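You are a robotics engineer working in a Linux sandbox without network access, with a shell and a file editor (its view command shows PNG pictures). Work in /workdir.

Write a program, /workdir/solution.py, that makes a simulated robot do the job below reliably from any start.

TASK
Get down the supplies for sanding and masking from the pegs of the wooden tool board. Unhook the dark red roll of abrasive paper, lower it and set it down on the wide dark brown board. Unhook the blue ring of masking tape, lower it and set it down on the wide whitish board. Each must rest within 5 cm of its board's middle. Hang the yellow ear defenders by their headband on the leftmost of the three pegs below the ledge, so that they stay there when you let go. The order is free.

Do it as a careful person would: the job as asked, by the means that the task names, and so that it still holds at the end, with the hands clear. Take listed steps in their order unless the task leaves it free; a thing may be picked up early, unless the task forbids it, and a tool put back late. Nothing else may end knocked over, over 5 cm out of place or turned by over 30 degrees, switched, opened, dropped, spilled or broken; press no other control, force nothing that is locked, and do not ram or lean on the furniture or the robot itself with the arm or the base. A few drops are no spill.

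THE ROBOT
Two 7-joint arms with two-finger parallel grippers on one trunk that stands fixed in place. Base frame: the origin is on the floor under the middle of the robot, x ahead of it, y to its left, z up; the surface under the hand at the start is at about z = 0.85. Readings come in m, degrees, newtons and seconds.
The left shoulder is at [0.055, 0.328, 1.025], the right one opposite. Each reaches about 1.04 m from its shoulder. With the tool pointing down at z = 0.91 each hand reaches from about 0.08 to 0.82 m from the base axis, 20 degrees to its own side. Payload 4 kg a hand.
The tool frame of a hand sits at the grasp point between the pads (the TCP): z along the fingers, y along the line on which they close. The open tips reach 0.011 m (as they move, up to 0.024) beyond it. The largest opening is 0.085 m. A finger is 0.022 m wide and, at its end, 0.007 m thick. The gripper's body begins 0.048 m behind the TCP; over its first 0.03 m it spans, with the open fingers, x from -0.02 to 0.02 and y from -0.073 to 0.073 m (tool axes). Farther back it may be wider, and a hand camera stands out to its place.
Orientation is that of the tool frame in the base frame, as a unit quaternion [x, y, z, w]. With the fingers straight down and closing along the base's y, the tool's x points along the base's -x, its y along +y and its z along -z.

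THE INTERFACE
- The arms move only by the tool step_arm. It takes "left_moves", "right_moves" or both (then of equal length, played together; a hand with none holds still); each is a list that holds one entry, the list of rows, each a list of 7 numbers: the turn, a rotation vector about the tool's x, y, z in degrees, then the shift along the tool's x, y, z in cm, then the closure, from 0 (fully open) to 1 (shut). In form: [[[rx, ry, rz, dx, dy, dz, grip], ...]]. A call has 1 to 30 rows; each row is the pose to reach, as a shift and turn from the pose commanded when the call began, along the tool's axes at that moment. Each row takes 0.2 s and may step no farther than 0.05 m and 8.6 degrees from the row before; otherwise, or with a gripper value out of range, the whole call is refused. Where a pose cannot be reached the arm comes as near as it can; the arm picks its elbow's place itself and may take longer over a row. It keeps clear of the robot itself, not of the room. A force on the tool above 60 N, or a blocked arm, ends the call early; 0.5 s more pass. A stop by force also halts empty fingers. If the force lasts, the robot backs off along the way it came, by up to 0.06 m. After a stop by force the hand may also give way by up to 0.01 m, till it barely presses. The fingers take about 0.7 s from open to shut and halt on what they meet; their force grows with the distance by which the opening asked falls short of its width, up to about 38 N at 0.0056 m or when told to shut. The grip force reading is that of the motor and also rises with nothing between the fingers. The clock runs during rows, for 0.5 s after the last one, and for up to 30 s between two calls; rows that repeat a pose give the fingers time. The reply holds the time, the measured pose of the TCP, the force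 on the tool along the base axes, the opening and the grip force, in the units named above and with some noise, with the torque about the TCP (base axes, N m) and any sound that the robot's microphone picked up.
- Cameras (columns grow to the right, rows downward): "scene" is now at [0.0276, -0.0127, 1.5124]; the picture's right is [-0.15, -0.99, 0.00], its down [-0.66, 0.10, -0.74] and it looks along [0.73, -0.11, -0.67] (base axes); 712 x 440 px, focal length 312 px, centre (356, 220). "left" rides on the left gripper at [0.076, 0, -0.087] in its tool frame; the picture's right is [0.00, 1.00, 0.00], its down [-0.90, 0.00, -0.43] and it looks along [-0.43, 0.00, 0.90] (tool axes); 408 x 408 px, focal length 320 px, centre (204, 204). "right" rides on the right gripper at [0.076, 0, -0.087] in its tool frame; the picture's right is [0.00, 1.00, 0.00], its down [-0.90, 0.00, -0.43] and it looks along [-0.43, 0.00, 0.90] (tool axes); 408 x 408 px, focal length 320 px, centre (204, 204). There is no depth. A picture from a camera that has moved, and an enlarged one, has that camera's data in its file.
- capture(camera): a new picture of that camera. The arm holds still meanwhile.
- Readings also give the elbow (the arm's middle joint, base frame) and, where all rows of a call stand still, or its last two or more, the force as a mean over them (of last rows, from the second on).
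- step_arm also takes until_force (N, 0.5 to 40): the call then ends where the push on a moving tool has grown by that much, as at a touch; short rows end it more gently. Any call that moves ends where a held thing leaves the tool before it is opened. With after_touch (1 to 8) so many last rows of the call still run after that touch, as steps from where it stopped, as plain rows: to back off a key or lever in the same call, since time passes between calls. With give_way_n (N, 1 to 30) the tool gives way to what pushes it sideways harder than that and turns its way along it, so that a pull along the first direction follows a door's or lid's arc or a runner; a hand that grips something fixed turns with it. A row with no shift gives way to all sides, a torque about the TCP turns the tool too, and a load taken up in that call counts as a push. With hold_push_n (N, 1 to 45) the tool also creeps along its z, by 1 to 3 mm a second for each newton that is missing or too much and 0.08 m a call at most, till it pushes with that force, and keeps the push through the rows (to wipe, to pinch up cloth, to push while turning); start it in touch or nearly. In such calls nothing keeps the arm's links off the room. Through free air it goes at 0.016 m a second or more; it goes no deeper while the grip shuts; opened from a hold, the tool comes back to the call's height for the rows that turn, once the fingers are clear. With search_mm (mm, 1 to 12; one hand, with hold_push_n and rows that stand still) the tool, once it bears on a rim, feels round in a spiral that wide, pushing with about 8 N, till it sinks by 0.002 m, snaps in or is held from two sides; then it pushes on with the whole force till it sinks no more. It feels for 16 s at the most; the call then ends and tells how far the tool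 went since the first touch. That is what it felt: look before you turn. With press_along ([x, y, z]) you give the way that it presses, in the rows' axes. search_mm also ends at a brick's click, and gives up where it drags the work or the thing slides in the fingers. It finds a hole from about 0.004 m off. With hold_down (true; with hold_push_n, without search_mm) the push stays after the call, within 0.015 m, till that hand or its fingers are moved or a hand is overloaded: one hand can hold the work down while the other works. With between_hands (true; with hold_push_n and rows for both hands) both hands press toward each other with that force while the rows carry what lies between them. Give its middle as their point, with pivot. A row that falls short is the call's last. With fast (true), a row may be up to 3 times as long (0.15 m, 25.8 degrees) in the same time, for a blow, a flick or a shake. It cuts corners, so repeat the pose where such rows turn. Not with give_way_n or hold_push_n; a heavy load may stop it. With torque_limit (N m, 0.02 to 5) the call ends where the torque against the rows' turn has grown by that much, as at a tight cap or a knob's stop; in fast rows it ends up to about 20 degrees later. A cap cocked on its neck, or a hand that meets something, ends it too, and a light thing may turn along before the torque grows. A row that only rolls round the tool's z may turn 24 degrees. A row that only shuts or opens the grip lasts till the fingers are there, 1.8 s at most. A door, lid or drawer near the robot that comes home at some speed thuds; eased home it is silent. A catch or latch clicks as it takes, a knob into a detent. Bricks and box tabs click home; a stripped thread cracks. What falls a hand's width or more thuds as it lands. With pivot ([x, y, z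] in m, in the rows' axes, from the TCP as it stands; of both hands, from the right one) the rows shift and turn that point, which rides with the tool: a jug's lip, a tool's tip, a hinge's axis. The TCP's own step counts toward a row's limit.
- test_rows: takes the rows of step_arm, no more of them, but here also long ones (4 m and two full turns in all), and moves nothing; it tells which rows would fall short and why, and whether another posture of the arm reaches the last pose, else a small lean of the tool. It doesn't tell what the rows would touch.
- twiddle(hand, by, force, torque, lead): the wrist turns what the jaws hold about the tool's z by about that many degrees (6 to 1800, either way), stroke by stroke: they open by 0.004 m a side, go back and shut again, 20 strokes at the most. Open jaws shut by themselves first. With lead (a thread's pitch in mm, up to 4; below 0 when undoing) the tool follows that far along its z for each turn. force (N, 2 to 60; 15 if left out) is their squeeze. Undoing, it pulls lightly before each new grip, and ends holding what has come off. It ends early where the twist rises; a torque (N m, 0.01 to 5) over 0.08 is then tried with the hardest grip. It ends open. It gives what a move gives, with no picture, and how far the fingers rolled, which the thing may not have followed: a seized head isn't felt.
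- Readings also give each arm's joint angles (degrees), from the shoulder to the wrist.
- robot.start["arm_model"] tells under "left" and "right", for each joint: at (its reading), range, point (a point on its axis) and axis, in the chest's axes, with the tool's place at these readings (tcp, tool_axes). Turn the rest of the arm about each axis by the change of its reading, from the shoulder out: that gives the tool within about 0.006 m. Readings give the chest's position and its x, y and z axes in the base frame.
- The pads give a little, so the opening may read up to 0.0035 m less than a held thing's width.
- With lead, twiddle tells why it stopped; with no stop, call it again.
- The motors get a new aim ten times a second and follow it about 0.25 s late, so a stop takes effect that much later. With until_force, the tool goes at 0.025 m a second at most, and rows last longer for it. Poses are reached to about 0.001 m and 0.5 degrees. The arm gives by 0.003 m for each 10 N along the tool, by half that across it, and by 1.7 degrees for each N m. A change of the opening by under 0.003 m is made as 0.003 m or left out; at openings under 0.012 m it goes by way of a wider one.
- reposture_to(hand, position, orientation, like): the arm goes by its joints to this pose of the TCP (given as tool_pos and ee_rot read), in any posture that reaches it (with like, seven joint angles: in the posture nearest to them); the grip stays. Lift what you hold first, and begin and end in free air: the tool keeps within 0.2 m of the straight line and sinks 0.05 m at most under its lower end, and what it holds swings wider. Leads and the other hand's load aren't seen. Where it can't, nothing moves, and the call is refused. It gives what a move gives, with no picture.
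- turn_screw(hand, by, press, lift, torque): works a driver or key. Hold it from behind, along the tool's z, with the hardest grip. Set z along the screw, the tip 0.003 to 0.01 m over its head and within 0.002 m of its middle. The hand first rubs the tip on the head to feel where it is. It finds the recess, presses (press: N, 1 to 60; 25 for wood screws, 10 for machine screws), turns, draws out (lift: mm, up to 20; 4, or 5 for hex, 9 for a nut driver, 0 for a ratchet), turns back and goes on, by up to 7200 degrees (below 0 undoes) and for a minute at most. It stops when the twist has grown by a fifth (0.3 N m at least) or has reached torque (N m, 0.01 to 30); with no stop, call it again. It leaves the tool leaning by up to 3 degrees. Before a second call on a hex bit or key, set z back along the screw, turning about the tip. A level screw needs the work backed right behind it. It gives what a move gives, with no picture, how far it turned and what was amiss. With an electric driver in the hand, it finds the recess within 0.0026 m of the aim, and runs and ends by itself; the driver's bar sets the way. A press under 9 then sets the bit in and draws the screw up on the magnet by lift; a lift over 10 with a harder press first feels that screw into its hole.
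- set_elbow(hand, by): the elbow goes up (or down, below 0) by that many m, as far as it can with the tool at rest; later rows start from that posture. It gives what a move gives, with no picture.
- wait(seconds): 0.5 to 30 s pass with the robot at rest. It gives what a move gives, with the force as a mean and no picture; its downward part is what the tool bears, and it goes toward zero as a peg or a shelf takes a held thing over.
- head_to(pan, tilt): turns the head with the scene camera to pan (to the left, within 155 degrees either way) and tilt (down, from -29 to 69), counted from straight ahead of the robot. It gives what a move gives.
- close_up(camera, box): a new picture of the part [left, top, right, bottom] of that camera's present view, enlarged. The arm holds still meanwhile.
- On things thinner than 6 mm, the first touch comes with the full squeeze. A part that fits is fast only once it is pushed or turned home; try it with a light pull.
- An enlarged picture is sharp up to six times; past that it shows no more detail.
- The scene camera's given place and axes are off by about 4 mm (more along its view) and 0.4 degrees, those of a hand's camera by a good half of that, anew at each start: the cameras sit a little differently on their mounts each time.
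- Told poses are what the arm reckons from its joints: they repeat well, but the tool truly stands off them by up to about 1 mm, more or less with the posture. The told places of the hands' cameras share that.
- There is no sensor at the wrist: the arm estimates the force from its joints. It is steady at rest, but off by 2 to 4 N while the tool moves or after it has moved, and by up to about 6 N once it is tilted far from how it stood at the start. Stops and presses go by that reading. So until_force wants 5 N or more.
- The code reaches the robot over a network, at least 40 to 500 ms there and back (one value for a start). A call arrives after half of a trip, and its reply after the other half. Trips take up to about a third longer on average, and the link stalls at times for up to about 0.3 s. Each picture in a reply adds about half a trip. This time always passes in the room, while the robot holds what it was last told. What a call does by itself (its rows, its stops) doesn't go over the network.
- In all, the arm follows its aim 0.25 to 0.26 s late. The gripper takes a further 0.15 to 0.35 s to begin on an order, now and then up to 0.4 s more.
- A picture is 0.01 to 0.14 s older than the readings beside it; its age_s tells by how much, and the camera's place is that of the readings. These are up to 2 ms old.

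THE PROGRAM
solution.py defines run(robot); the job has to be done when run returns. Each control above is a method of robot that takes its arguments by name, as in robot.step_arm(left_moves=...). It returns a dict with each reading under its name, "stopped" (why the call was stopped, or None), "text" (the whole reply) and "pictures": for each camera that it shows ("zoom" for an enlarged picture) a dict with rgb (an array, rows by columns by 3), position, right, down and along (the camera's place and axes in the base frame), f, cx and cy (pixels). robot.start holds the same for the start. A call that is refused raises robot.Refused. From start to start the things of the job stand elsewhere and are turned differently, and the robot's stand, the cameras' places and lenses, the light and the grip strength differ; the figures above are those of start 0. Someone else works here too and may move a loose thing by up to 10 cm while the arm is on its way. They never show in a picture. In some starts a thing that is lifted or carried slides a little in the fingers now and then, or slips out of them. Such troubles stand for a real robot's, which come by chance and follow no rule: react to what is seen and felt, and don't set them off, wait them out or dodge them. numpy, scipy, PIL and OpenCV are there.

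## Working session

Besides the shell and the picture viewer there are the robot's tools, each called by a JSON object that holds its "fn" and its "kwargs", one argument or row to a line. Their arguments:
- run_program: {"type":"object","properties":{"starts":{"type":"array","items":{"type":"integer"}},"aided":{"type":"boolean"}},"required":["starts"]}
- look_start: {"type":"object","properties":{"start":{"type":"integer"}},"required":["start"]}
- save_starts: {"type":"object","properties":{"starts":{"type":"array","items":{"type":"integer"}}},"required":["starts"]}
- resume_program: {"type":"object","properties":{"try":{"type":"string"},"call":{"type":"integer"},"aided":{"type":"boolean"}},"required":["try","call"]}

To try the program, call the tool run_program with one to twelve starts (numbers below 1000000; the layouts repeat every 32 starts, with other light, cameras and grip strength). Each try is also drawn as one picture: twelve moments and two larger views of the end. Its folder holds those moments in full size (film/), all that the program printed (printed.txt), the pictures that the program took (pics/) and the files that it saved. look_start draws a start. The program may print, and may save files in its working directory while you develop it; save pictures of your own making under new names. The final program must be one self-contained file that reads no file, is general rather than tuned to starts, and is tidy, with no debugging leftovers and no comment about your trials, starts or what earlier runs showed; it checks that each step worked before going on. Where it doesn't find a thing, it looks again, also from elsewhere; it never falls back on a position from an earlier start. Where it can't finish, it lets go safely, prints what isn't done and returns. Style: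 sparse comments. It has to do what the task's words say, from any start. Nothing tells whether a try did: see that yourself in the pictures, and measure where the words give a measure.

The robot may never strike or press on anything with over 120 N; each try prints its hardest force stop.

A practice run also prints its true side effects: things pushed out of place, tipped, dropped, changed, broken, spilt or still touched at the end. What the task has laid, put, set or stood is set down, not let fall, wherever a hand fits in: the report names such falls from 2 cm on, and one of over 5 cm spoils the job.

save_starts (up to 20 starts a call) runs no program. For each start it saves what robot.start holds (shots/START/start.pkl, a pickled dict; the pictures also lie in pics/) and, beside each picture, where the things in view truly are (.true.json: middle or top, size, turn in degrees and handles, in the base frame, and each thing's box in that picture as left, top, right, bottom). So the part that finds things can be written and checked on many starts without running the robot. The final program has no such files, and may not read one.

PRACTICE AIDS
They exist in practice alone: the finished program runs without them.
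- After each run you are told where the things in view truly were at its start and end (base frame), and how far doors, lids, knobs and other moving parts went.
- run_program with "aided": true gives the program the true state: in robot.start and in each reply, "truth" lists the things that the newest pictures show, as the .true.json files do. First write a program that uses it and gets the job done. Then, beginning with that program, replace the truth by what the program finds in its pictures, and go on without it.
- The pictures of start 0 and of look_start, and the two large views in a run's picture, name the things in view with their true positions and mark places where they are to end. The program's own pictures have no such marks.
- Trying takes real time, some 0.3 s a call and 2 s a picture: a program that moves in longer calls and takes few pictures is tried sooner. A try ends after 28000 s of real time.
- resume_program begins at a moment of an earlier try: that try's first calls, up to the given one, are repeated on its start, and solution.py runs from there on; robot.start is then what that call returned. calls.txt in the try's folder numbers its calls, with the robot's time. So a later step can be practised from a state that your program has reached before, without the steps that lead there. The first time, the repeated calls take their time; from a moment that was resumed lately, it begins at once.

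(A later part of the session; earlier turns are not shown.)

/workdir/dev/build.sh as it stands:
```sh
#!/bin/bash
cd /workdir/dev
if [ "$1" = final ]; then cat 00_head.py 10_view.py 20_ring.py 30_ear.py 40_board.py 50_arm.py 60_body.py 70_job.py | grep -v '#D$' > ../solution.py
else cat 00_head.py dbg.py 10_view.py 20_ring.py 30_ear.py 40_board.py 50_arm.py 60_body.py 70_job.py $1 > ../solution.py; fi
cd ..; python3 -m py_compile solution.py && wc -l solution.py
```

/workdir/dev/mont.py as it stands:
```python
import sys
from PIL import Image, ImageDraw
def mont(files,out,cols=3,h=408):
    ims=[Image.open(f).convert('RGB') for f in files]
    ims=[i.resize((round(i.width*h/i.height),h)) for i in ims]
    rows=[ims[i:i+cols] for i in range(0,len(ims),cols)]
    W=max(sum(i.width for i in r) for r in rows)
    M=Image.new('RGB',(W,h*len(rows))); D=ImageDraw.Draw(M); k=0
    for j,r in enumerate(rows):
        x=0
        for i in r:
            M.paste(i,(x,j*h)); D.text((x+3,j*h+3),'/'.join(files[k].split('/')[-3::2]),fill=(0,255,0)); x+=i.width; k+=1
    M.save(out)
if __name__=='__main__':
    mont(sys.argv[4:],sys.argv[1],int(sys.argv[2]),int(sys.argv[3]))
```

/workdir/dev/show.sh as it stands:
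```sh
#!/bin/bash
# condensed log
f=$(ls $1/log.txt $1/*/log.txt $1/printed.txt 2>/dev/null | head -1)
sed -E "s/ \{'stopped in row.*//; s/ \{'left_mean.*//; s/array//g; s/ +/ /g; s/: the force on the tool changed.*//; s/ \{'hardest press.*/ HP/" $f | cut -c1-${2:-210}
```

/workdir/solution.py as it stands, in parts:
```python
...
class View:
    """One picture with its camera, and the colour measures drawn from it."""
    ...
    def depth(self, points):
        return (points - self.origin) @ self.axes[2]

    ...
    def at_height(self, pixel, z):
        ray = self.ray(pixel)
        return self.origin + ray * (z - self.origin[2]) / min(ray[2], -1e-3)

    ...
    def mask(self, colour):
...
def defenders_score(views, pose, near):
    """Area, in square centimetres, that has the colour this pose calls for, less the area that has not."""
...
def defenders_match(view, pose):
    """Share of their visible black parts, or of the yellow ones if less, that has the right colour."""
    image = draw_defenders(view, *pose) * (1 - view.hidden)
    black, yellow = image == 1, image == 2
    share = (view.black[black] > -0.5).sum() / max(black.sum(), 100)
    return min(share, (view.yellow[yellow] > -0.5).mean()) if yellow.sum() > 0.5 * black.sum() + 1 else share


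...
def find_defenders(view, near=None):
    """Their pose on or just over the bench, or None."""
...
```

```bash
cd /workdir; cat dev/20_ring.py dev/30_ear.py dev/40_board.py
```

```text
# ---------------------------------------------------------------- rings

def ring_rims(ring, centre, axis, eye):
    """Points on the two outer rims, and on the coloured face's inner rim that is turned to the eye."""
    half = axis * ring.width / 2 * np.sign(axis @ (eye - centre) or 1)
    rim = circle(centre, axis, ring.outer)
    return np.vstack([rim + half, rim - half]), circle(centre + half, axis, ring.face)


def ring_mask(ring, centre, axis, view):
    body, hole = ring_rims(ring, centre, axis, view.origin)
    return view.paint(view.paint(np.zeros(view.shape, np.uint8), body), hole, 0)


def ring_match(ring, centre, axis, view, blob):
    """Overlap of a coloured blob with the part of the ring that should show."""
    model = ring_mask(ring, centre, axis, view) & (1 - view.hidden)
    return (model & blob).sum() / max((model | blob).sum(), 1)


def blob_edge(view, blob):
    rim = cv2.morphologyEx(blob, cv2.MORPH_GRADIENT, cv2.getStructuringElement(cv2.MORPH_CROSS, (3, 3)))
    rim[cv2.dilate(view.hidden, np.ones((5, 5))) > 0] = 0
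    pixels = np.argwhere(rim)[:, ::-1].astype(float)
    return pixels[np.linspace(0, len(pixels) - 1, min(len(pixels), 300)).astype(int)]


def fit_ring(ring, centre, axis, edges, stiffness=1.0):
    """Pose of the ring whose outline runs along the edge pixels of (view, pixels) pairs."""
    basis = frame(axis, np.eye(3)[np.argmin(np.abs(axis))])

    def pose(x):
        return centre + x[:3] * 0.01, unit(basis @ [x[3] * 0.2, x[4] * 0.2, 1])

    def misfit(x):
        out = [x * 0.3 * stiffness]
        for view, pixels in edges:
            body, hole = ring_rims(ring, *pose(x), view.origin)
            out.append(np.minimum(inside_by(view.outline(body), pixels), -inside_by(view.outline(hole), pixels)))
        return np.concatenate(out)

    x = np.ones(5) * 1e-3
    for loss, scale in (('soft_l1', 4), ('cauchy', 1)):
        x = least_squares(lambda d: misfit(x + d - 1), np.ones(5), loss=loss, f_scale=scale,
                          diff_step=3e-3, max_nfev=25, xtol=1e-3).x + x - 1
    return pose(x)


def ring_candidates(ring, view, near=None, within=0.2):
    """(match, centre, axis) for each blob that may be the ring, the best first."""
    count, labels, stats, _ = cv2.connectedComponentsWithStats(view.mask(ring.colour))
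    axes = [X, Z, Y, unit(X + Y), unit(X - Y), unit(X + Z), unit(X - Z), unit(Y + Z), unit(Y - Z)]
    found = []
    for i in 1 + np.argsort(-stats[1:count, cv2.CC_STAT_AREA])[:6]:
        blob = (labels == i).astype(np.uint8)
        pixels = blob_edge(view, blob)
        if len(pixels) < 60:
            continue
        middle, radius = cv2.minEnclosingCircle(pixels.astype(np.float32))
        ray = view.ray(middle)
        centre = view.origin + ray * 1.05 * ring.outer * view.f / radius / (ray @ view.axes[2]) ** 1.5
        if near is not None and np.linalg.norm(np.cross(near - view.origin, ray)) > within:
            continue
        best = (0,)
        guesses = sorted(((ring_match(ring, centre, a, view, blob), k) for k, a in enumerate(axes)), reverse=True)
        for first, k in guesses[:3]:
            if first < 0.35 or best[0] > 0.88:
                break
            c, a = fit_ring(ring, centre, axes[k], [(view, pixels)])
            if c[2] > BENCH - 0.04 and (near is None or np.linalg.norm(c - near) < within):
                best = max(best, (ring_match(ring, c, a, view, blob), c, a), key=lambda fit: fit[0])
        if best[0] > 0.45:
            found.append(best)
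    return sorted(found, key=lambda fit: -fit[0])


def find_ring(ring, view, near=None, like=None):
    """The ring's pose at the tool board or on the bench, and its match; or None."""
    for match, centre, axis in ring_candidates(ring, view, near):
        at_wall = centre[0] > 0.75 and centre[2] < BENCH + 0.45
        if match > 0.62 and (at_wall or centre[2] < BENCH + 0.11):
            log('ring', ring.name, round(match, 2), centre, axis)  #D
            return settled(ring, ring_pose(centre, axis, like)), match
    return None


def follow_ring(ring, view, pose, stiffness=1.0):
    """The ring's pose, where it shows close to the given one; else None."""
    centre, axis = pose[0], pose[1][:, 2]
    _, labels = cv2.connectedComponents(view.mask(ring.colour))
    touched = np.unique(labels[ring_mask(ring, centre, axis, view) > 0])
    blob = np.isin(labels, touched[touched > 0]).astype(np.uint8)
    pixels = blob_edge(view, blob)
    if len(pixels) < 60:
        return None
    centre, axis = fit_ring(ring, centre, axis, [(view, pixels)], stiffness)
    log('follow', ring.name, centre, axis, round(ring_match(ring, centre, axis, view, blob), 2), 'from', pose[0], pose[1][:, 2])  #D
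    return (centre, frame(axis, pose[1][:, 1])) if ring_match(ring, centre, axis, view, blob) > 0.72 else None


def ring_pose(centre, axis, like=None):
    """A ring's own frame: z along its axis, away from the hand; y toward the wall that is pinched."""
    if like is None:
        like = frame(unit(X - 2 * Z), Y if abs(axis[1]) < 0.8 else X)
    return centre, frame(axis * np.sign(axis @ like[:, 2]), like[:, 1])


def settled(ring, pose):
    """A ring that seems to lie nearly flat does lie flat."""
    (x, y, z), axes = pose
    if angle(axes[:, 2], -Z) > 15:
        return pose
    return np.array([x, y, max(z, BENCH + ring.width / 2)]), frame(-Z, axes[:, 1])


def track_ring(ring, view, pose):
    seen = follow_ring(ring, view, pose)
    if seen is None or apart(seen, pose) > 0.02:
        found = find_ring(ring, view, *pose)
        seen = found[0] if found else seen
    return seen and settled(ring, seen)


def fit_held_ring(ring, view, tool, held):
    """The ring's pose in the tool frame after it has slid or turned between the pads."""
    pose = placed(tool, held)
    seen = follow_ring(ring, view, pose, 2.0)
    if seen is None:
        fits = [fit for fit in ring_candidates(ring, view, pose[0], 0.08) if fit[0] > 0.72]
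        seen = ring_pose(*fits[0][1:], pose[1]) if fits else pose
    return placed(inverse(tool), seen)


def ring_grasp(ring, lean, roll):
    """Tool pose in the ring's frame for a pinch on its wall, and the width that the fingers meet."""
    sin, cos = abs(np.sin(np.radians(lean))), np.cos(np.radians(lean))
    sunk = min(ring.width - 0.005, 0.028) - 0.013 * sin
    inner = np.sqrt(ring.inner ** 2 - ((0.011 + sunk / 2 * sin) / cos) ** 2)
    axes = turn(Y, lean) @ turn(Z, roll)
    wall = np.array([0, ring.outer + inner, sunk - ring.width]) / 2
    return (wall + axes[:, 2] * (sunk / 2 / cos - 0.023), axes), ring.outer - inner


def ring_flat(ring, top, way):
    return top + Z * ring.width / 2, frame(-Z, way)


def ring_on(ring, pose, place, tolerance):
    d = pose[0] - ring_flat(ring, *place)[0]
    return np.hypot(*d[:2]) < tolerance and abs(d[2]) < 0.025 and angle(pose[1][:, 2], -Z) < 20


# ---------------------------------------------------------------- ear defenders

# Their own frame: origin in the middle of the headband's arc, y toward its crown, z across the band.
BAND_RADIUS, BAND_HALF_WIDTH, CUP_DROP = 0.054, 0.016, 0.0835
DEFENDER_BALLS = np.array([[0.03, -CUP_DROP, 0, 0.052], [-0.03, -CUP_DROP, 0, 0.052], [0, 0.02, 0, 0.045]])


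def band_point(degrees, radius=BAND_RADIUS):
    return radius * np.array([np.sin(np.radians(degrees)), np.cos(np.radians(degrees)), 0])


def defender_pieces():
    """Convex pieces as (points, label): 1 is black, 2 is yellow."""
    def section(degrees):
        half = BAND_HALF_WIDTH * min(1, (142 - abs(degrees)) / 55)
        return [band_point(degrees, BAND_RADIUS + r) + Z * z for r in (-0.0025, 0.0025) for z in (-half, half)]

    def cup(*slices):
        return np.vstack([circle(np.zeros(3), X, size, 16) * [1, 0.05, 0.041] + [x, -CUP_DROP, 0]
                          for x, size in slices])

    steps = np.linspace(-112, 112, 13)
    pieces = [(np.array(section(a) + section(b)), 1) for a, b in zip(steps, steps[1:])]
    for side in ([1, 1, 1], [-1, 1, 1]):
        pieces.append((cup((0.0135, 0.9), (0.018, 0.97), (0.0275, 0.97)) * side, 1))
        pieces.append((cup((0.0275, 1), (0.035, 1), (0.051, 0.875), (0.059, 0.59)) * side, 2))
    return pieces


DEFENDERS = defender_pieces()
DEFENDER_POINTS = np.vstack([points for points, _ in DEFENDERS])


def lying(x, y, yaw):
    """Their pose when they lie on the bench, on both cups and the band's edge."""
    return np.array([x, y, BENCH + 0.026]), turn(Z, yaw) @ turn(X, -10.5)


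def hanging(peg):
    """Their pose on the peg with this tip, the cups held a little away from the wall."""
    axes = turn(Y, 8) @ frame(-X, Z)
    return peg - axes[:, 2] * 0.026 - axes[:, 1] * (BAND_RADIUS - 0.004 - PEG_RADIUS), axes


def nudged(pose, x):
    return pose[0] + x[:3], Rot.from_rotvec(x[3:]).as_matrix() @ pose[1]


def draw_defenders(view, origin, axes):
    image = np.zeros(view.shape, np.uint8)
    placed = [(origin + points @ axes.T, label) for points, label in DEFENDERS]
    for points, label in sorted(placed, key=lambda piece: -np.linalg.norm(piece[0].mean(0) - view.origin)):
        if view.depth(points).min() > 0.01:
            view.paint(image, points, label)
    return image


def defenders_score(views, pose, near):
    """Area, in square centimetres, that has the colour this pose calls for, less the area that has not."""
    total = 0.0
    for view in views:
        image = draw_defenders(view, *pose)
        x, y, w, h = cv2.boundingRect(image)
        box = np.s_[y:y + h, x:x + w]
        agree = 2 * view.black[box][image[box] == 1].sum() + view.yellow[box][image[box] == 2].sum()
        total += agree * (100 * view.depth(near) / view.f) ** 2
    return total


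def defenders_match(view, pose):
    """Share of their visible black parts, or of the yellow ones if less, that has the right colour."""
    image = draw_defenders(view, *pose) * (1 - view.hidden)
    black, yellow = image == 1, image == 2
    share = (view.black[black] > -0.5).sum() / max(black.sum(), 100)
    return min(share, (view.yellow[yellow] > -0.5).mean()) if yellow.sum() > 0.5 * black.sum() + 1 else share


def fit_lying(views, pose):
    origin, axes = pose
    start = np.array([*origin[:2], np.degrees(np.arctan2(-axes[0, 1], axes[1, 1]))])
    return lying(*start + climb(lambda d: defenders_score(views, lying(*start + d), origin), [0.008, 0.008, 6], 2))


def lowest(pose):
    return pose[0][2] + (DEFENDER_POINTS @ pose[1][2]).min()


def fit_loose(views, pose, on_bench):
    steps = np.array([0.008] * 3 + [0.15] * 3)

    def score(d):
        new = nudged(pose, d)
        afloat = max(abs(lowest(new) - BENCH - 0.015) - 0.015, 0) if on_bench else 0
        return defenders_score(views, new, pose[0]) - 0.05 * ((d / steps) ** 2).sum() - 2000 * afloat

    return nudged(pose, climb(score, steps, 3))


def refit_defenders(views, pose):
    """Flat on the bench unless another pose is clearly the better one."""
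    flat = fit_lying(views, pose)
    if min(defenders_match(v, flat) for v in views) > 0.8:
        return flat
    loose = fit_loose(views, pose, True)
    plain, free = (defenders_score(views, p, pose[0]) for p in (flat, loose))
    return loose if free > plain + 0.2 * abs(plain) else flat


def find_defenders(view, near=None):
    """Their pose on or just over the bench, or None."""
    count, labels, stats, middles = cv2.connectedComponentsWithStats(view.mask('yellow'))
    cups = []
    for i in 1 + np.argsort(-stats[1:count, cv2.CC_STAT_AREA])[:8]:
        p = view.at_height(middles[i], BENCH + 0.05)
        area = stats[i, cv2.CC_STAT_AREA] * (view.depth(p) / view.f) ** 2
        if 3e-4 < area < 0.012 and 0.16 < p[0] < 1.2 and (near is None or np.linalg.norm(p - near) < 0.3):
            cups.append(p)
    guesses = []
    for p, yaw, side in product(cups, range(0, 360, 15), (-0.043, 0.043)):
        pose = lying(*(p + turn(Z, yaw) @ [side, CUP_DROP, 0])[:2], yaw)
        guesses.append((defenders_score([view], pose, p), pose, p))
    best = None
    for _, pose, p in sorted(guesses, key=lambda g: -g[0])[:5]:
        pose = fit_lying([view], pose)
        score = defenders_score([view], pose, p)
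        if best is None or score > best[0]:
            best = score, pose
    if best is None:
        return None
    pose = refit_defenders([view], best[1])
    return pose if defenders_match(view, pose) > 0.55 and defenders_score([view], pose, pose[0]) > 20 else None


def track_defenders(view, pose):
    seen = refit_defenders([view], pose)
    log('track', seen[0], seen[1][:, 1], seen[1][:, 2], round(defenders_match(view, seen), 2))  #D
    return seen if defenders_match(view, seen) > 0.75 else find_defenders(view, pose[0])


def fit_held_band(view, tool, held):
    """Their pose in the tool frame after the band has slid or turned between the pads."""
    pad = Z * 0.012

    def pose(x):
        spin = Rot.from_rotvec(x[2:]).as_matrix()
        return pad + spin @ (held[0] - pad) + [x[0], 0, x[1]], spin @ held[1]

    steps = np.array([0.004, 0.004, 0.08, 0.08, 0.08])
    best = pose(climb(lambda x: defenders_score([view], placed(tool, pose(x)), tool[0]) - 0.1 * ((x / steps) ** 2).sum(),
                      steps, 2))
    log('held', best[0], round(apart(best, held), 4), Rot.from_matrix(best[1] @ held[1].T).as_rotvec(degrees=True), round(defenders_match(view, placed(tool, best)), 2))  #D
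    return best if defenders_match(view, placed(tool, best)) > 0.6 else held


def on_peg(view, peg):
    pose = fit_loose([view], hanging(peg), False)
    crown, wanted = (placed(p, (band_point(0), np.eye(3)))[0] for p in (pose, hanging(peg)))
    log('on_peg', crown - wanted, round(defenders_match(view, pose), 2), angle(pose[1][:, 1], Z))  #D
    return defenders_match(view, pose) > 0.55 and np.linalg.norm(crown - wanted) < 0.05


def band_grasp(degrees, lean):
    """Tool pose in their frame for a pinch on the band, beside its crown and with the camera on the crown's side."""
    radial = unit(band_point(degrees))
    axes = frame(-Z, radial * np.sign(degrees)) @ turn(Y, lean)
    return radial * 0.052 + Z * 0.003 - axes[:, 2] * 0.0115, axes


# ---------------------------------------------------------------- boards, pegs and free room

CELL = 0.004


def bench_grid(middle, half, z):
    xs, ys = (m + np.arange(-h, h, CELL) for m, h in zip(middle[:2], half))
    return np.stack(np.meshgrid(xs, ys, [z], indexing='ij'), -1)[:, :, 0]


def board_evidence(board, view, grid):
    """Per cell: 1 where it looks like the board, -1 like the bench, 0 where nothing can be told."""
    if board.pale:
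        measure = -(view.warmth + 0.15 * view.light) / 0.15
    else:
        measure = (view.purple - 0.03 * view.light) / 0.11
    other = view.mask('blue') | view.mask('red') | view.mask('yellow') | (view.tint < -0.3) | (view.light < 3.3)
    layers = np.dstack([cv2.GaussianBlur(measure, (0, 0), 1.2), cv2.dilate(other, np.ones((5, 5)))])
    values, seen = view.sample(layers.astype(np.float32), grid)
    seen &= values[..., 1] < 0.5
    level = values[..., 0]
    if seen.sum() < 200:
        return np.zeros(level.shape, np.float32)
    bench = np.percentile(level[seen], 30)
    for size in (200, 50, 50):
        bare = seen & (np.abs(level - bench) < 0.5)
        total, share = (cv2.blur(cv2.blur(a.astype(np.float32), (size, size)), (size, size)) for a in (bare * level, bare))
        bench = (total + 0.01 * bench) / (share + 0.01)
    level = level - bench
    return (np.clip((level - 0.45) * 4, -1, 1) * (seen & (level < 2.2))).astype(np.float32)


def find_board(board, views, before=None):
    """The middle of the board's top and its long way, or None. With 'before' it follows a board seen earlier."""
    middle, half = (before[0], (0.27, 0.27)) if before else (np.array([0.48, 0]), (0.33, 0.9))
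    grid = bench_grid(middle, half, BENCH + board.height)
    evidence = sum(board_evidence(board, view, grid) for view in views)
    like, unlike = np.minimum(evidence, 3 * evidence), np.minimum(-0.7 * evidence, -1.4 * evidence)
    cells = bench_grid(np.zeros(2), (0.16, 0.16), 0)
    best = None
    for yaw in range(0, 180, 3):
        axes = turn(Z, yaw)
        beyond = (np.abs(cells @ axes[:, :2]) - BOARD_SIZE / 2).max(-1)
        score = sum(cv2.filter2D(image, -1, part * CELL ** 2 / BOARD_SIZE.prod(), borderType=cv2.BORDER_CONSTANT)
                    for image, part in ((like, beyond < 0), (unlike, (beyond > 0.004) & (beyond < 0.024))))
        if before:
            score = score - 0.4 * np.linalg.norm(grid - before[0], axis=-1) + 0.05 * abs(axes[:, 0] @ before[1])
        cell = np.unravel_index(np.argmax(score), score.shape)
        if best is None or score[cell] > best[0]:
            best = score[cell], grid[cell], axes[:, 0]
    log('board', board.name, best)  #D
    return best[1:] if best[0] > (0.25 if before else 0.6) else None


def find_peg(views, near, slack):
    """The bare steel tip of a peg, and how clearly it shows in the worst of the views."""
    steps = [np.arange(-s, s, 0.001) for s in slack]
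    grid = near + np.stack(np.meshgrid(*steps, indexing='ij'), -1).reshape(len(steps[0]), -1, 3)
    spots = []
    for view in views:
        size = PEG_RADIUS * view.f / view.depth(near)
        spot = cv2.GaussianBlur(view.warmth, (0, 0), 2.5 * size) - cv2.GaussianBlur(view.warmth, (0, 0), 0.6 * size)
        values, seen = view.sample(spot, grid)
        spots.append(values * seen)
    cell = np.unravel_index(np.argmax(np.sum(spots, 0) + np.min(spots, 0)), grid.shape[:2])
    return grid[cell], min(s[cell] for s in spots)


def bare_bench(view, clutter):
    """Places on the bench, and how far each is from anything that stands on it."""
    grid = bench_grid(np.array([0.55, 0]), (0.45, 0.9), BENCH)
    values, seen = view.sample(clutter, grid)
    taken = cv2.medianBlur(((values > 0.5) | ~seen).astype(np.uint8), 5)
    return grid, cv2.distanceTransform(np.pad(1 - taken, 1), cv2.DIST_L2, 5)[1:-1, 1:-1] * CELL
```

```bash
cd /workdir; ls runs/015_start18 runs/015_start18/pics | head -120; dev/show.sh runs/015_start18 170 | sed -n 95,230p
```

```text
runs/015_start18:
calls.txt
film
film.png
pics
printed.txt
solution.py

runs/015_start18/pics:
000_left.json
000_left.png
000_right.json
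000_right.png
000_scene.json
000_scene.png
005_scene.json
005_scene.png
006_zoom.json
006_zoom.png
007_zoom.json
007_zoom.png
008_zoom.json
008_zoom.png
009_zoom.json
009_zoom.png
012_right.json
012_right.png
015_right.json
015_right.png
018_right.json
018_right.png
030_right.json
030_right.png
032_right.json
032_right.png
042_right.json
042_right.png
044_scene.json
044_scene.png
045_zoom.json
045_zoom.png
048_right.json
048_right.png
051_right.json
051_right.png
054_right.json
054_right.png
066_right.json
066_right.png
068_right.json
068_right.png
077_right.json
077_right.png
080_scene.json
080_scene.png
081_zoom.json
081_zoom.png
083_scene.json
083_scene.png
088_left.json
088_left.png
090_left.json
090_left.png
094_left.json
094_left.png
097_left.json
097_left.png
099_left.json
099_left.png
110_scene.json
110_scene.png
111_zoom.json
111_zoom.png
115_right.json
115_right.png
117_right.json
117_right.png
121_right.json
121_right.png
124_right.json
124_right.png
126_right.json
126_right.png
132_right.json
132_right.png
136_right.json
136_right.png
137_right.json
137_right.png
142_scene.json
142_scene.png
143_zoom.json
143_zoom.png
147_left.json
147_left.png
150_left.json
150_left.png
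158_scene.json
158_scene.png
159_zoom.json
159_zoom.png
162_right.json
162_right.png
164_right.json
164_right.png
168_right.json
168_right.png
171_right.json
171_right.png
173_right.json
173_right.png
178_right.json
178_right.png
182_right.json
182_right.png
184_right.json
184_right.png
196_right.json
196_right.png
198_scene.json
plan 2.31 right [-0.945 0.2959 -0.1396] [ 0.1676 0.0715 -0.9833]
grip right 0.085 0.0848 0.1 [-0.5, -1.2, -0.6] None
go right [ 0.7993 -0.0541 1.2101] q [ 33. 35. -0. 86. -52. -44. 42.] got [ 34. 35. 2. 86. -52. -43. 42.] t 217.7 None
play right 6 [0.7993 0.0559 1.2101] at [0.7996 0.0556 1.2087] F [-2.4, -0.3, -1.5] w 0.0848 t 220.4 
tip [ 0.9273 -0.0021 1.2261] 0.21830648 was [0.9193 0.0009 1.2301]
play right 3 [0.7496 0.0556 1.2087] at [0.7494 0.0552 1.2095] F [-1.9, 0.3, 0.3] w 0.0848 t 222.5 
go right [ 0.4197 -0.1608 1.0305] q [ 26. 6. -0. 104. 1. 59. -133.] got [ 29. 6. 4. 104. 0. 59. -132.] t 232.9 None
track [ 0.5012 -0.1528 0.876 ] [-0.918 -0.3522 -0.1822] [-0.1701 -0.0653 0.9833] 0.92
grip right 0.03 0.0304 0.1 [-0.2, 1.0, -0.4] None
play right 4 [ 0.4366 -0.1418 0.9617] at [ 0.4367 -0.1414 0.9613] F [-0.7, -0.7, 0.5] w 0.0304 t 237.7 
track [ 0.5028 -0.1526 0.876 ] [-0.909 -0.3749 -0.1822] [-0.1685 -0.0695 0.9833] 0.95
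play right 2 [ 0.4446 -0.1405 0.9223] at [ 0.4451 -0.1415 0.9231] F [-0.2, 1.8, 0.3] w 0.0304 t 239.8 
track [ 0.5042 -0.1505 0.876 ] [-0.9195 -0.3484 -0.1822] [-0.1704 -0.0646 0.9833] 0.88
play right 2 [ 0.4472 -0.1364 0.9184] at [ 0.4472 -0.1359 0.9183] F [0.0, -0.3, -0.5] w 0.0304 t 241.6 
play right 9 [ 0.4533 -0.1341 0.883 ] at [ 0.4526 -0.1342 0.882 ] F [-0.1, 1.7, 0.3] w 0.0304 t 244.3 
grip right 0 0.0116 24.0 [-2.9, 2.4, 1.3] None
play right 12 [ 0.5 -0.1341 1.0125] at [ 0.4999 -0.1349 1.0137] F [-0.1, 1.4, -5.0] w 0.0136 t 250.2 
held [-0.0009 -0.0528 0.006 ] 0.0209 [-2.7724 14.6636 -0.9994] 1.0
aim 0 -0.0034 inf
aim 4 0.003 inf
aim 8 0.011 4.7
play right 30 [ 0.7401 -0.1066 1.1823] at [ 0.7396 -0.1071 1.1833] F [-2.4, 0.7, -3.0] w 0.012 t 257.9 
play right 15 [ 0.7757 -0.0352 1.2656] at [ 0.7757 -0.0356 1.2659] F [-1.0, -1.4, -1.2] w 0.0112 t 261.8 
sweep q [ 42. 30. 9. 69. 76. 37. -38.] got [ 38. 30. 1. 69. 78. 40. -37.]
held [-0.0028 -0.0525 0.0102] 0.0113 [1.2111 4.1809 6.2404] 0.99
aim 0 -0.0037 inf
aim 4 0.0016 inf
aim 8 0.0078 inf
ear defenders onto the leftmost peg: they have turned too far in the fingers
TROUBLE at t 261.8
held [-0.0027 -0.0525 0.0109] 0.002 [0.726 0.8739 0.9382] 0.99
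aside [ 0.364 -0.06 0.876] [ 0.4916 -0.8515 -0.1822]
play right 20 [ 0.5473 -0.077 1.1035] at [ 0.5475 -0.0767 1.1025] F [-1.3, 0.4, -1.7] w 0.0108 t 269.0 
sweep q [ 23. 19. -11. 76. 12. 66. -24.] got [ 19. 20. -17. 76. 15. 66. -27.]
play right 14 [ 0.367 -0.1136 1.0244] at [ 0.3759 -0.1134 1.0246] F [0.7, 2.4, -0.2] w 0.0 t 272.2 stopped in row 13 (right hand): the held thing left the tool; the comma
while clearing the hands: it slipped out of the fingers
go right [ 0.27 -0.4459 1.18 ] q [-11. -10. 13. 91. 2. 99. 25.] got [-12. -10. 13. 91. 2. 99. 25.] t 275.8 None
plan 26.34 left [-0.1602 0.9844 0.0724] [ 0.1236 0.0928 -0.988 ]
grip left 0.085 0.0852 0.1 [-0.3, 0.2, 1.7] None
go left [0.4474 0.2032 1.0847] q [ 29. 2. 17. 100. -9. 64. 26.] got [ 33. 2. 21. 100. -9. 64. 26.] t 282.0 None
go left [0.8073 0.0529 1.2061] q [ 32. 36. 0. 85. -51. -43. 42.] got [ 33. 36. 1. 85. -51. -43. 41.] t 288.5 None
play left 6 [ 0.8073 -0.0571 1.2061] at [ 0.8077 -0.057 1.2067] F [-2.3, 0.3, -2.8] w 0.0852 t 291.2 
tip [ 0.9203 -0.0001 1.2301] 0.23971304 was [ 0.9273 -0.0021 1.2261]
play left 3 [ 0.7577 -0.057 1.2067] at [ 0.7573 -0.056 1.2066] F [-2.5, 0.8, -2.7] w 0.0852 t 293.2 
go left [0.6809 0.5064 1.0869] q [ -5. 47. 36. 33. -24. 96. -165.] got [ 7. 45. 29. 42. -31. 70. -122.] t 302.4 stopped (left hand): the arm was blocked (forearm on somet
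ear defenders onto the leftmost peg: the left arm was stopped on its way
TROUBLE at t 302.4
grip right 0.085 0.0848 0.0 [-0.3, 2.1, -0.6] None
go left [0.3733 0.204 1.1653] q [ 18. 7. 5. 78. -9. 100. -7.] got [ 16. 7. 3. 78. -8. 100. -7.] t 314.5 None
go left [0.27 0.4451 1.18 ] q [-11. -10. 13. 91. 2. 99. 25.] got [-11. -10. 14. 91. 2. 99. 25.] t 317.2 None
plan 1.67 right [-0.0836 -0.9867 -0.1396] [-0.1062 0.1481 -0.9833]
grip right 0.085 0.0848 0.0 [-0.9, 0.9, -0.6] None
go right [ 0.8003 -0.0551 1.2101] q [ 33. 35. 0. 86. -51. -43. 42.] got [ 34. 35. 3. 86. -51. -42. 41.] t 328.5 None
play right 6 [0.8003 0.0549 1.2101] at [0.8004 0.0553 1.2105] F [-0.6, 1.2, 0.0] w 0.0848 t 331.1 HP
tip [ 0.9283 -0.0021 1.2261] 0.21887456 was [ 0.9203 -0.0001 1.2301]
play right 3 [0.7504 0.0553 1.2105] at [0.7495 0.0549 1.2101] F [-1.1, 2.2, -3.1] w 0.0848 t 333.1 HP
go right [ 0.5362 -0.1688 1.0305] q [ 13. 30. 0. 69. -10. 84. -16.] got [ 13. 30. 1. 70. -10. 84. -15.] t 341.1 None
track [ 0.5265 -0.0886 0.876 ] [ 0.5766 -0.7965 -0.1822] [ 0.1069 -0.1476 0.9833] 0.88
grip right 0.03 0.0296 0.2 [0.4, 3.1, -1.8] None
play right 4 [ 0.5325 -0.1539 0.9617] at [ 0.5325 -0.1537 0.9612] F [1.1, 1.5, 1.8] w 0.0296 t 345.9 HP
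track [ 0.5272 -0.0891 0.876 ] [ 0.5847 -0.7905 -0.1822] [ 0.1084 -0.1465 0.9833] 0.8
play right 2 [ 0.5295 -0.1485 0.9223] at [ 0.5292 -0.1486 0.9227] F [-1.0, 0.9, 0.3] w 0.0296 t 348.1 HP
track [ 0.5272 -0.0885 0.876 ] [ 0.6024 -0.7771 -0.1822] [ 0.1117 -0.144 0.9833] 0.8
play right 2 [ 0.5304 -0.1472 0.9184] at [ 0.5303 -0.1477 0.9182] F [-0.2, 1.5, 0.3] w 0.0296 t 350.1 HP
play right 9 [ 0.5264 -0.142 0.883 ] at [ 0.5267 -0.1415 0.8835] F [-1.0, 2.3, -0.1] w 0.0296 t 352.8 HP
grip right 0 0.0112 24.9 [-0.8, 3.0, -0.4] None
play right 12 [ 0.5 -0.1415 1.0135] at [ 0.5004 -0.1413 1.0137] F [0.1, 1.6, -2.9] w 0.0112 t 358.1 HP
held [-0.0068 -0.0514 0.0163] 0.0132 [ 3.2331 -6.8007 -2.2821] 0.97
aim 0 0.0317 1.4
play right 30 [0.767 0.0087 1.2407] at [0.7665 0.0079 1.2404] F [-0.7, 0.9, -3.6] w 0.0112 t 365.8 HP
play right 8 [ 0.7657 -0.0329 1.2662] at [ 0.7661 -0.0322 1.2666] F [-1.5, 0.0, -3.3] w 0.0112 t 368.2 HP
sweep q [ 35. 28. -0. 85. -59. -38. 99.] got [ 73. 41. 69. 87. -27. -10. 36.]
held [-0.0061 -0.0511 0.0213] 0.0141 [-4.0497 9.4085 1.6907] 0.99
aim 0 0.0185 2.3
play right 5 [ 0.8598 -0.0305 1.2562] at [ 0.8601 -0.0308 1.2558] F [-1.2, 1.4, -0.7] w 0.0112 t 370.9 HP
held [-0.0067 -0.0512 0.0213] 0.0011 [0.4256 0.1669 0.2965] 0.99
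aim 0 0.0181 2.3
play right 2 [ 0.8745 -0.0298 1.2547] at [ 0.8737 -0.0297 1.2544] F [-3.7, 1.4, -2.8] w 0.0112 t 373.0 HP
play right 16 [ 0.9339 -0.0298 1.2463] at [ 0.9341 -0.03 1.2465] F [-1.8, 0.2, -2.6] w 0.0112 t 377.1 HP
play right 2 [ 0.9341 -0.03 1.2465] at [ 0.9342 -0.0299 1.2466] F [-1.6, 0.6, -3.2] w 0.0112 t 378.4 
play right 10 [ 0.9341 -0.03 1.2105] at [ 0.9341 -0.0307 1.225 ] F [-1.9, 0.1, 0.1] w 0.0112 t 381.0 stopped in row 8 (right hand)
grip right 0.029199999999999997 0.0296 0.0 [-2.0, 0.4, 0.3] None
play right 8 [ 0.8747 -0.0304 1.2335] at [ 0.8745 -0.03 1.2333] F [-0.8, 2.4, -1.6] w 0.0296 t 385.4 HP
refused it found no way there; nothing moved
play right 15 [0.7082 0.1997 1.2181] at [0.7087 0.2004 1.2182] F [0.2, 0.0, -1.8] w 0.0296 t 389.8 HP
sweep q [ 59. 43. 16. 77. -47. -41. 37.] got [ 72. 47. 43. 78. -47. -29. 21.]
go right [ 0.7683 -0.0021 1.1661] q [ 39. 39. -0. 88. -54. -52. 41.] got [ 40. 39. 1. 88. -54. -51. 40.] t 392.7 None
grip right 0.085 0.0852 0.0 [-2.7, 1.9, -2.0] None
on_peg [0.0012 0.0027 0.0025] 0.97 3.4990392498915637
go right [ 0.27 -0.4459 1.18 ] q [-11. -10. 13. 91. 2. 99. 25.] got [ -9. -11. 16. 91. 3. 99. 24.] t 404.2 None
board whitish board (0.93877995, ([ 0.41 , -0.236, 0.87 ]), ([-0.9986, 0.0523, 0. ]))
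ring masking tape 0.97 [ 0.4112 -0.2405 0.8778] [-0.0067 0.0153 0.9999]
board dark brown board (0.9184829, ([ 0.382, -0.416, 0.872]), ([-0.9945, 0.1045, 0. ]))
ring abrasive roll 0.93 [ 0.3819 -0.4208 0.8916] [0.0014 0.0059 1. ]
on_peg [-0.0028 -0.0048 -0.002 ] 0.98 3.3215191496143395
All done.
```

```bash
cd /workdir; python3 dev/mont.py tmp/m.png 2 440 runs/015_start18/pics/142_scene.png runs/015_start18/pics/158_scene.png runs/015_start18/pics/143_zoom.png runs/015_start18/pics/137_right.png; grep -n "blocked" runs/015_start18/printed.txt | cut -c1-500; sed -n 135,160p runs/015_start18/calls.txt | cut -c1-200
```

```text
139:go left [0.6809 0.5064 1.0869] q [  -5.   47.   36.   33.  -24.   96. -165.] got [   7.   45.   29.   42.  -31.   70. -122.] t 302.4 stopped (left hand): the arm was blocked (forearm on something outside); the commanded pose is now the measured one
135 331.5 s capture
136 333.1 s step_arm
137 341.1 s reposture_to
138 341.5 s capture
139 344.2 s step_arm
140 345.9 s step_arm
141 346.4 s capture
142 348.1 s step_arm
143 348.5 s capture
144 350.1 s step_arm
145 352.8 s step_arm
146 354.8 s step_arm
147 358.1 s step_arm
148 358.4 s capture
149 365.8 s step_arm
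150 368.2 s step_arm
151 368.6 s capture
152 370.9 s step_arm
153 371.2 s capture
154 373.0 s step_arm
155 377.1 s step_arm
156 378.4 s step_arm
157 381.0 s step_arm
158 382.9 s step_arm
159 385.4 s step_arm
160 389.8 s step_arm
```

View /workdir/tmp/m.png

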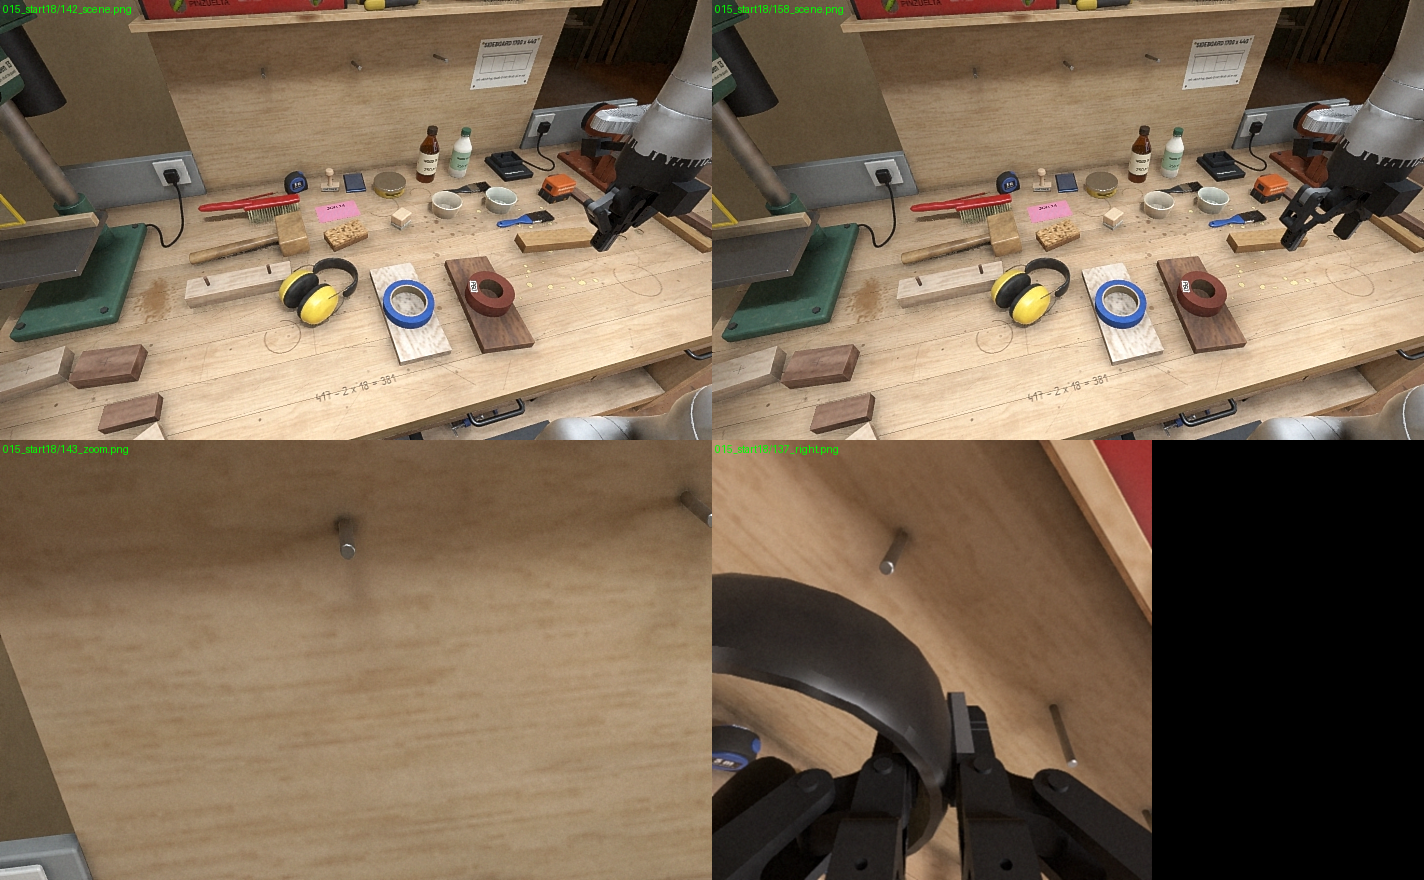

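```bash
cd /workdir; cat dev/util3.py; dev/build.sh; cat > tmp/t1.py <<'EOF'
import sys; sys.path.insert(0,'/workdir'); sys.path.insert(0,'/workdir/dev')
import json, numpy as np, cv2
import solution as S
from PIL import Image
def load(f):
    d=json.load(open(f+'.json')); d['rgb']=np.array(Image.open(f+'.png').convert('RGB')); return d
for n in ('142','158'):
    pic=load(f'runs/015_start18/pics/{n}_scene')
    v=S.View(pic)
    print({k:pic[k] for k in pic if k!='rgb'})
    count, labels, stats, middles = cv2.connectedComponentsWithStats(v.mask('yellow'))
    for i in 1 + np.argsort(-stats[1:count, cv2.CC_STAT_AREA])[:8]:
        p = v.at_height(middles[i], S.BENCH + 0.05)
        print(stats[i], p, stats[i, cv2.CC_STAT_AREA] * (v.depth(p) / v.f) ** 2)
    pose=S.find_defenders(v)
    print(pose, pose and (S.defenders_match(v,pose), S.defenders_score([v],pose,pose[0])))
EOF
python3 tmp/t1.py
```

```text
for f in ('00_head','dbg','10_view','20_ring','30_ear','40_board','50_arm','60_body','util2'): exec(open(f'/workdir/dev/{f}.py').read())
import os
def log(*a):
    global LB; LB=a
SHOTS=sorted(int(s) for s in os.listdir('/workdir/shots'))
def shot(s):
    st=pickle.load(open(f'/workdir/shots/{s}/start.pkl','rb'))
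    class R:
        start=st
        @staticmethod
        def capture(camera): return {'pictures':st['pictures']}
    b=Body(R); v=b.look('scene')
    T={t['name']:t for t in json.load(open(f'/workdir/shots/{s}/pics/000_scene.true.json'))['things']}
    return v,T,b
def parked_view(f,s):
    _,T,b=shot(s); b.now=dict(b.now)
    for h in HANDS: b.now[h+'_joint angles']=[-20,-10,7,91,1,99,27]
    class R:
        @staticmethod
        def capture(camera): return {'pictures':{'scene':load(f)}}
    b.robot=R
    return b.look('scene'),T,b
def run_scenes():
    for f in sorted(glob.glob('/workdir/runs/00[78]_start*/pics/*_scene.png')):
        s=int(f.split('start')[1].split('/')[0]); n=int(os.path.basename(f)[:3])
        if 0<n<150 and not (s in (0,4) and n>100): yield (f[14:].replace('/pics',''),*parked_view(f,s)[:2])
1336 solution.py
{'position': [0.0259, -0.021, 1.5124], 'right': [-0.248, -0.9688, 0.0], 'down': [-0.6474, 0.1657, -0.7439], 'along': [0.7207, -0.1845, -0.6683], 'f': 331.5, 'cx': 356.0, 'cy': 220.0, 'age_s': 0.046}
[ 299  285   40   40 1041] [ 0.4388 -0.0468  0.9   ] 0.004797085685724363
[  0 193  27  36 388] [0.9506 0.7439 0.9   ] 0.003083927058290035
[279 269  31  32 332] [0.5173 0.0071 0.9   ] 0.0017367748719125393
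[364   0  22  11 226] [ 3.7229 -1.1599  0.9   ] 0.022176475424038968
[374 188  30  11 169] [ 0.7751 -0.3163  0.9   ] 0.0015493435781373664
[172   0  12  11  85] [4.2262 0.7353 0.9   ] 0.008407301270082858
[313   0   5   5  21] [ 4.0244 -0.6137  0.9   ] 0.0022094963789832016
[356   0   4   4  14] [ 3.9528 -1.0476  0.9   ] 0.0014977792100468147
(array([0.688 , 0.5702, 0.9292]), array([[-0.8284, -0.4988,  0.2548],
       [ 0.4977, -0.8642, -0.0739],
       [ 0.2571,  0.0656,  0.9642]])) (1.0, 191.04697719356645)
{'position': [0.0259, -0.021, 1.5124], 'right': [-0.2479, -0.9688, 0.0], 'down': [-0.6474, 0.1657, -0.7439], 'along': [0.7207, -0.1844, -0.6683], 'f': 331.5, 'cx': 356.0, 'cy': 220.0, 'age_s': 0.028}
[ 299  285   40   40 1041] [ 0.4389 -0.0467  0.9   ] 0.0047975918393713506
[  0 193  27  36 384] [0.9501 0.7437 0.9   ] 0.003050386478055411
[279 269  31  32 336] [0.5175 0.0069 0.9   ] 0.0017586618475051372
[364   0  22  11 224] [ 3.7238 -1.159   0.9   ] 0.021986094027347202
[375 188  29  10 159] [ 0.7755 -0.3172  0.9   ] 0.0014588314149459928
[172   0  12  11  85] [4.2249 0.7365 0.9   ] 0.00840194797426737
[313   0   5   5  21] [ 4.0243 -0.6134  0.9   ] 0.0022092987864173828
[356   0   4   4  14] [ 3.9528 -1.0472  0.9   ] 0.001497635596136642
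(array([ 0.5231, -0.0931,  0.876 ]), array([[-0.8127,  0.5729,  0.1062],
       [-0.5826, -0.7991, -0.1481],
       [ 0.    , -0.1822,  0.9833]])) (0.8971246006389776, 194.23244134296309)
```

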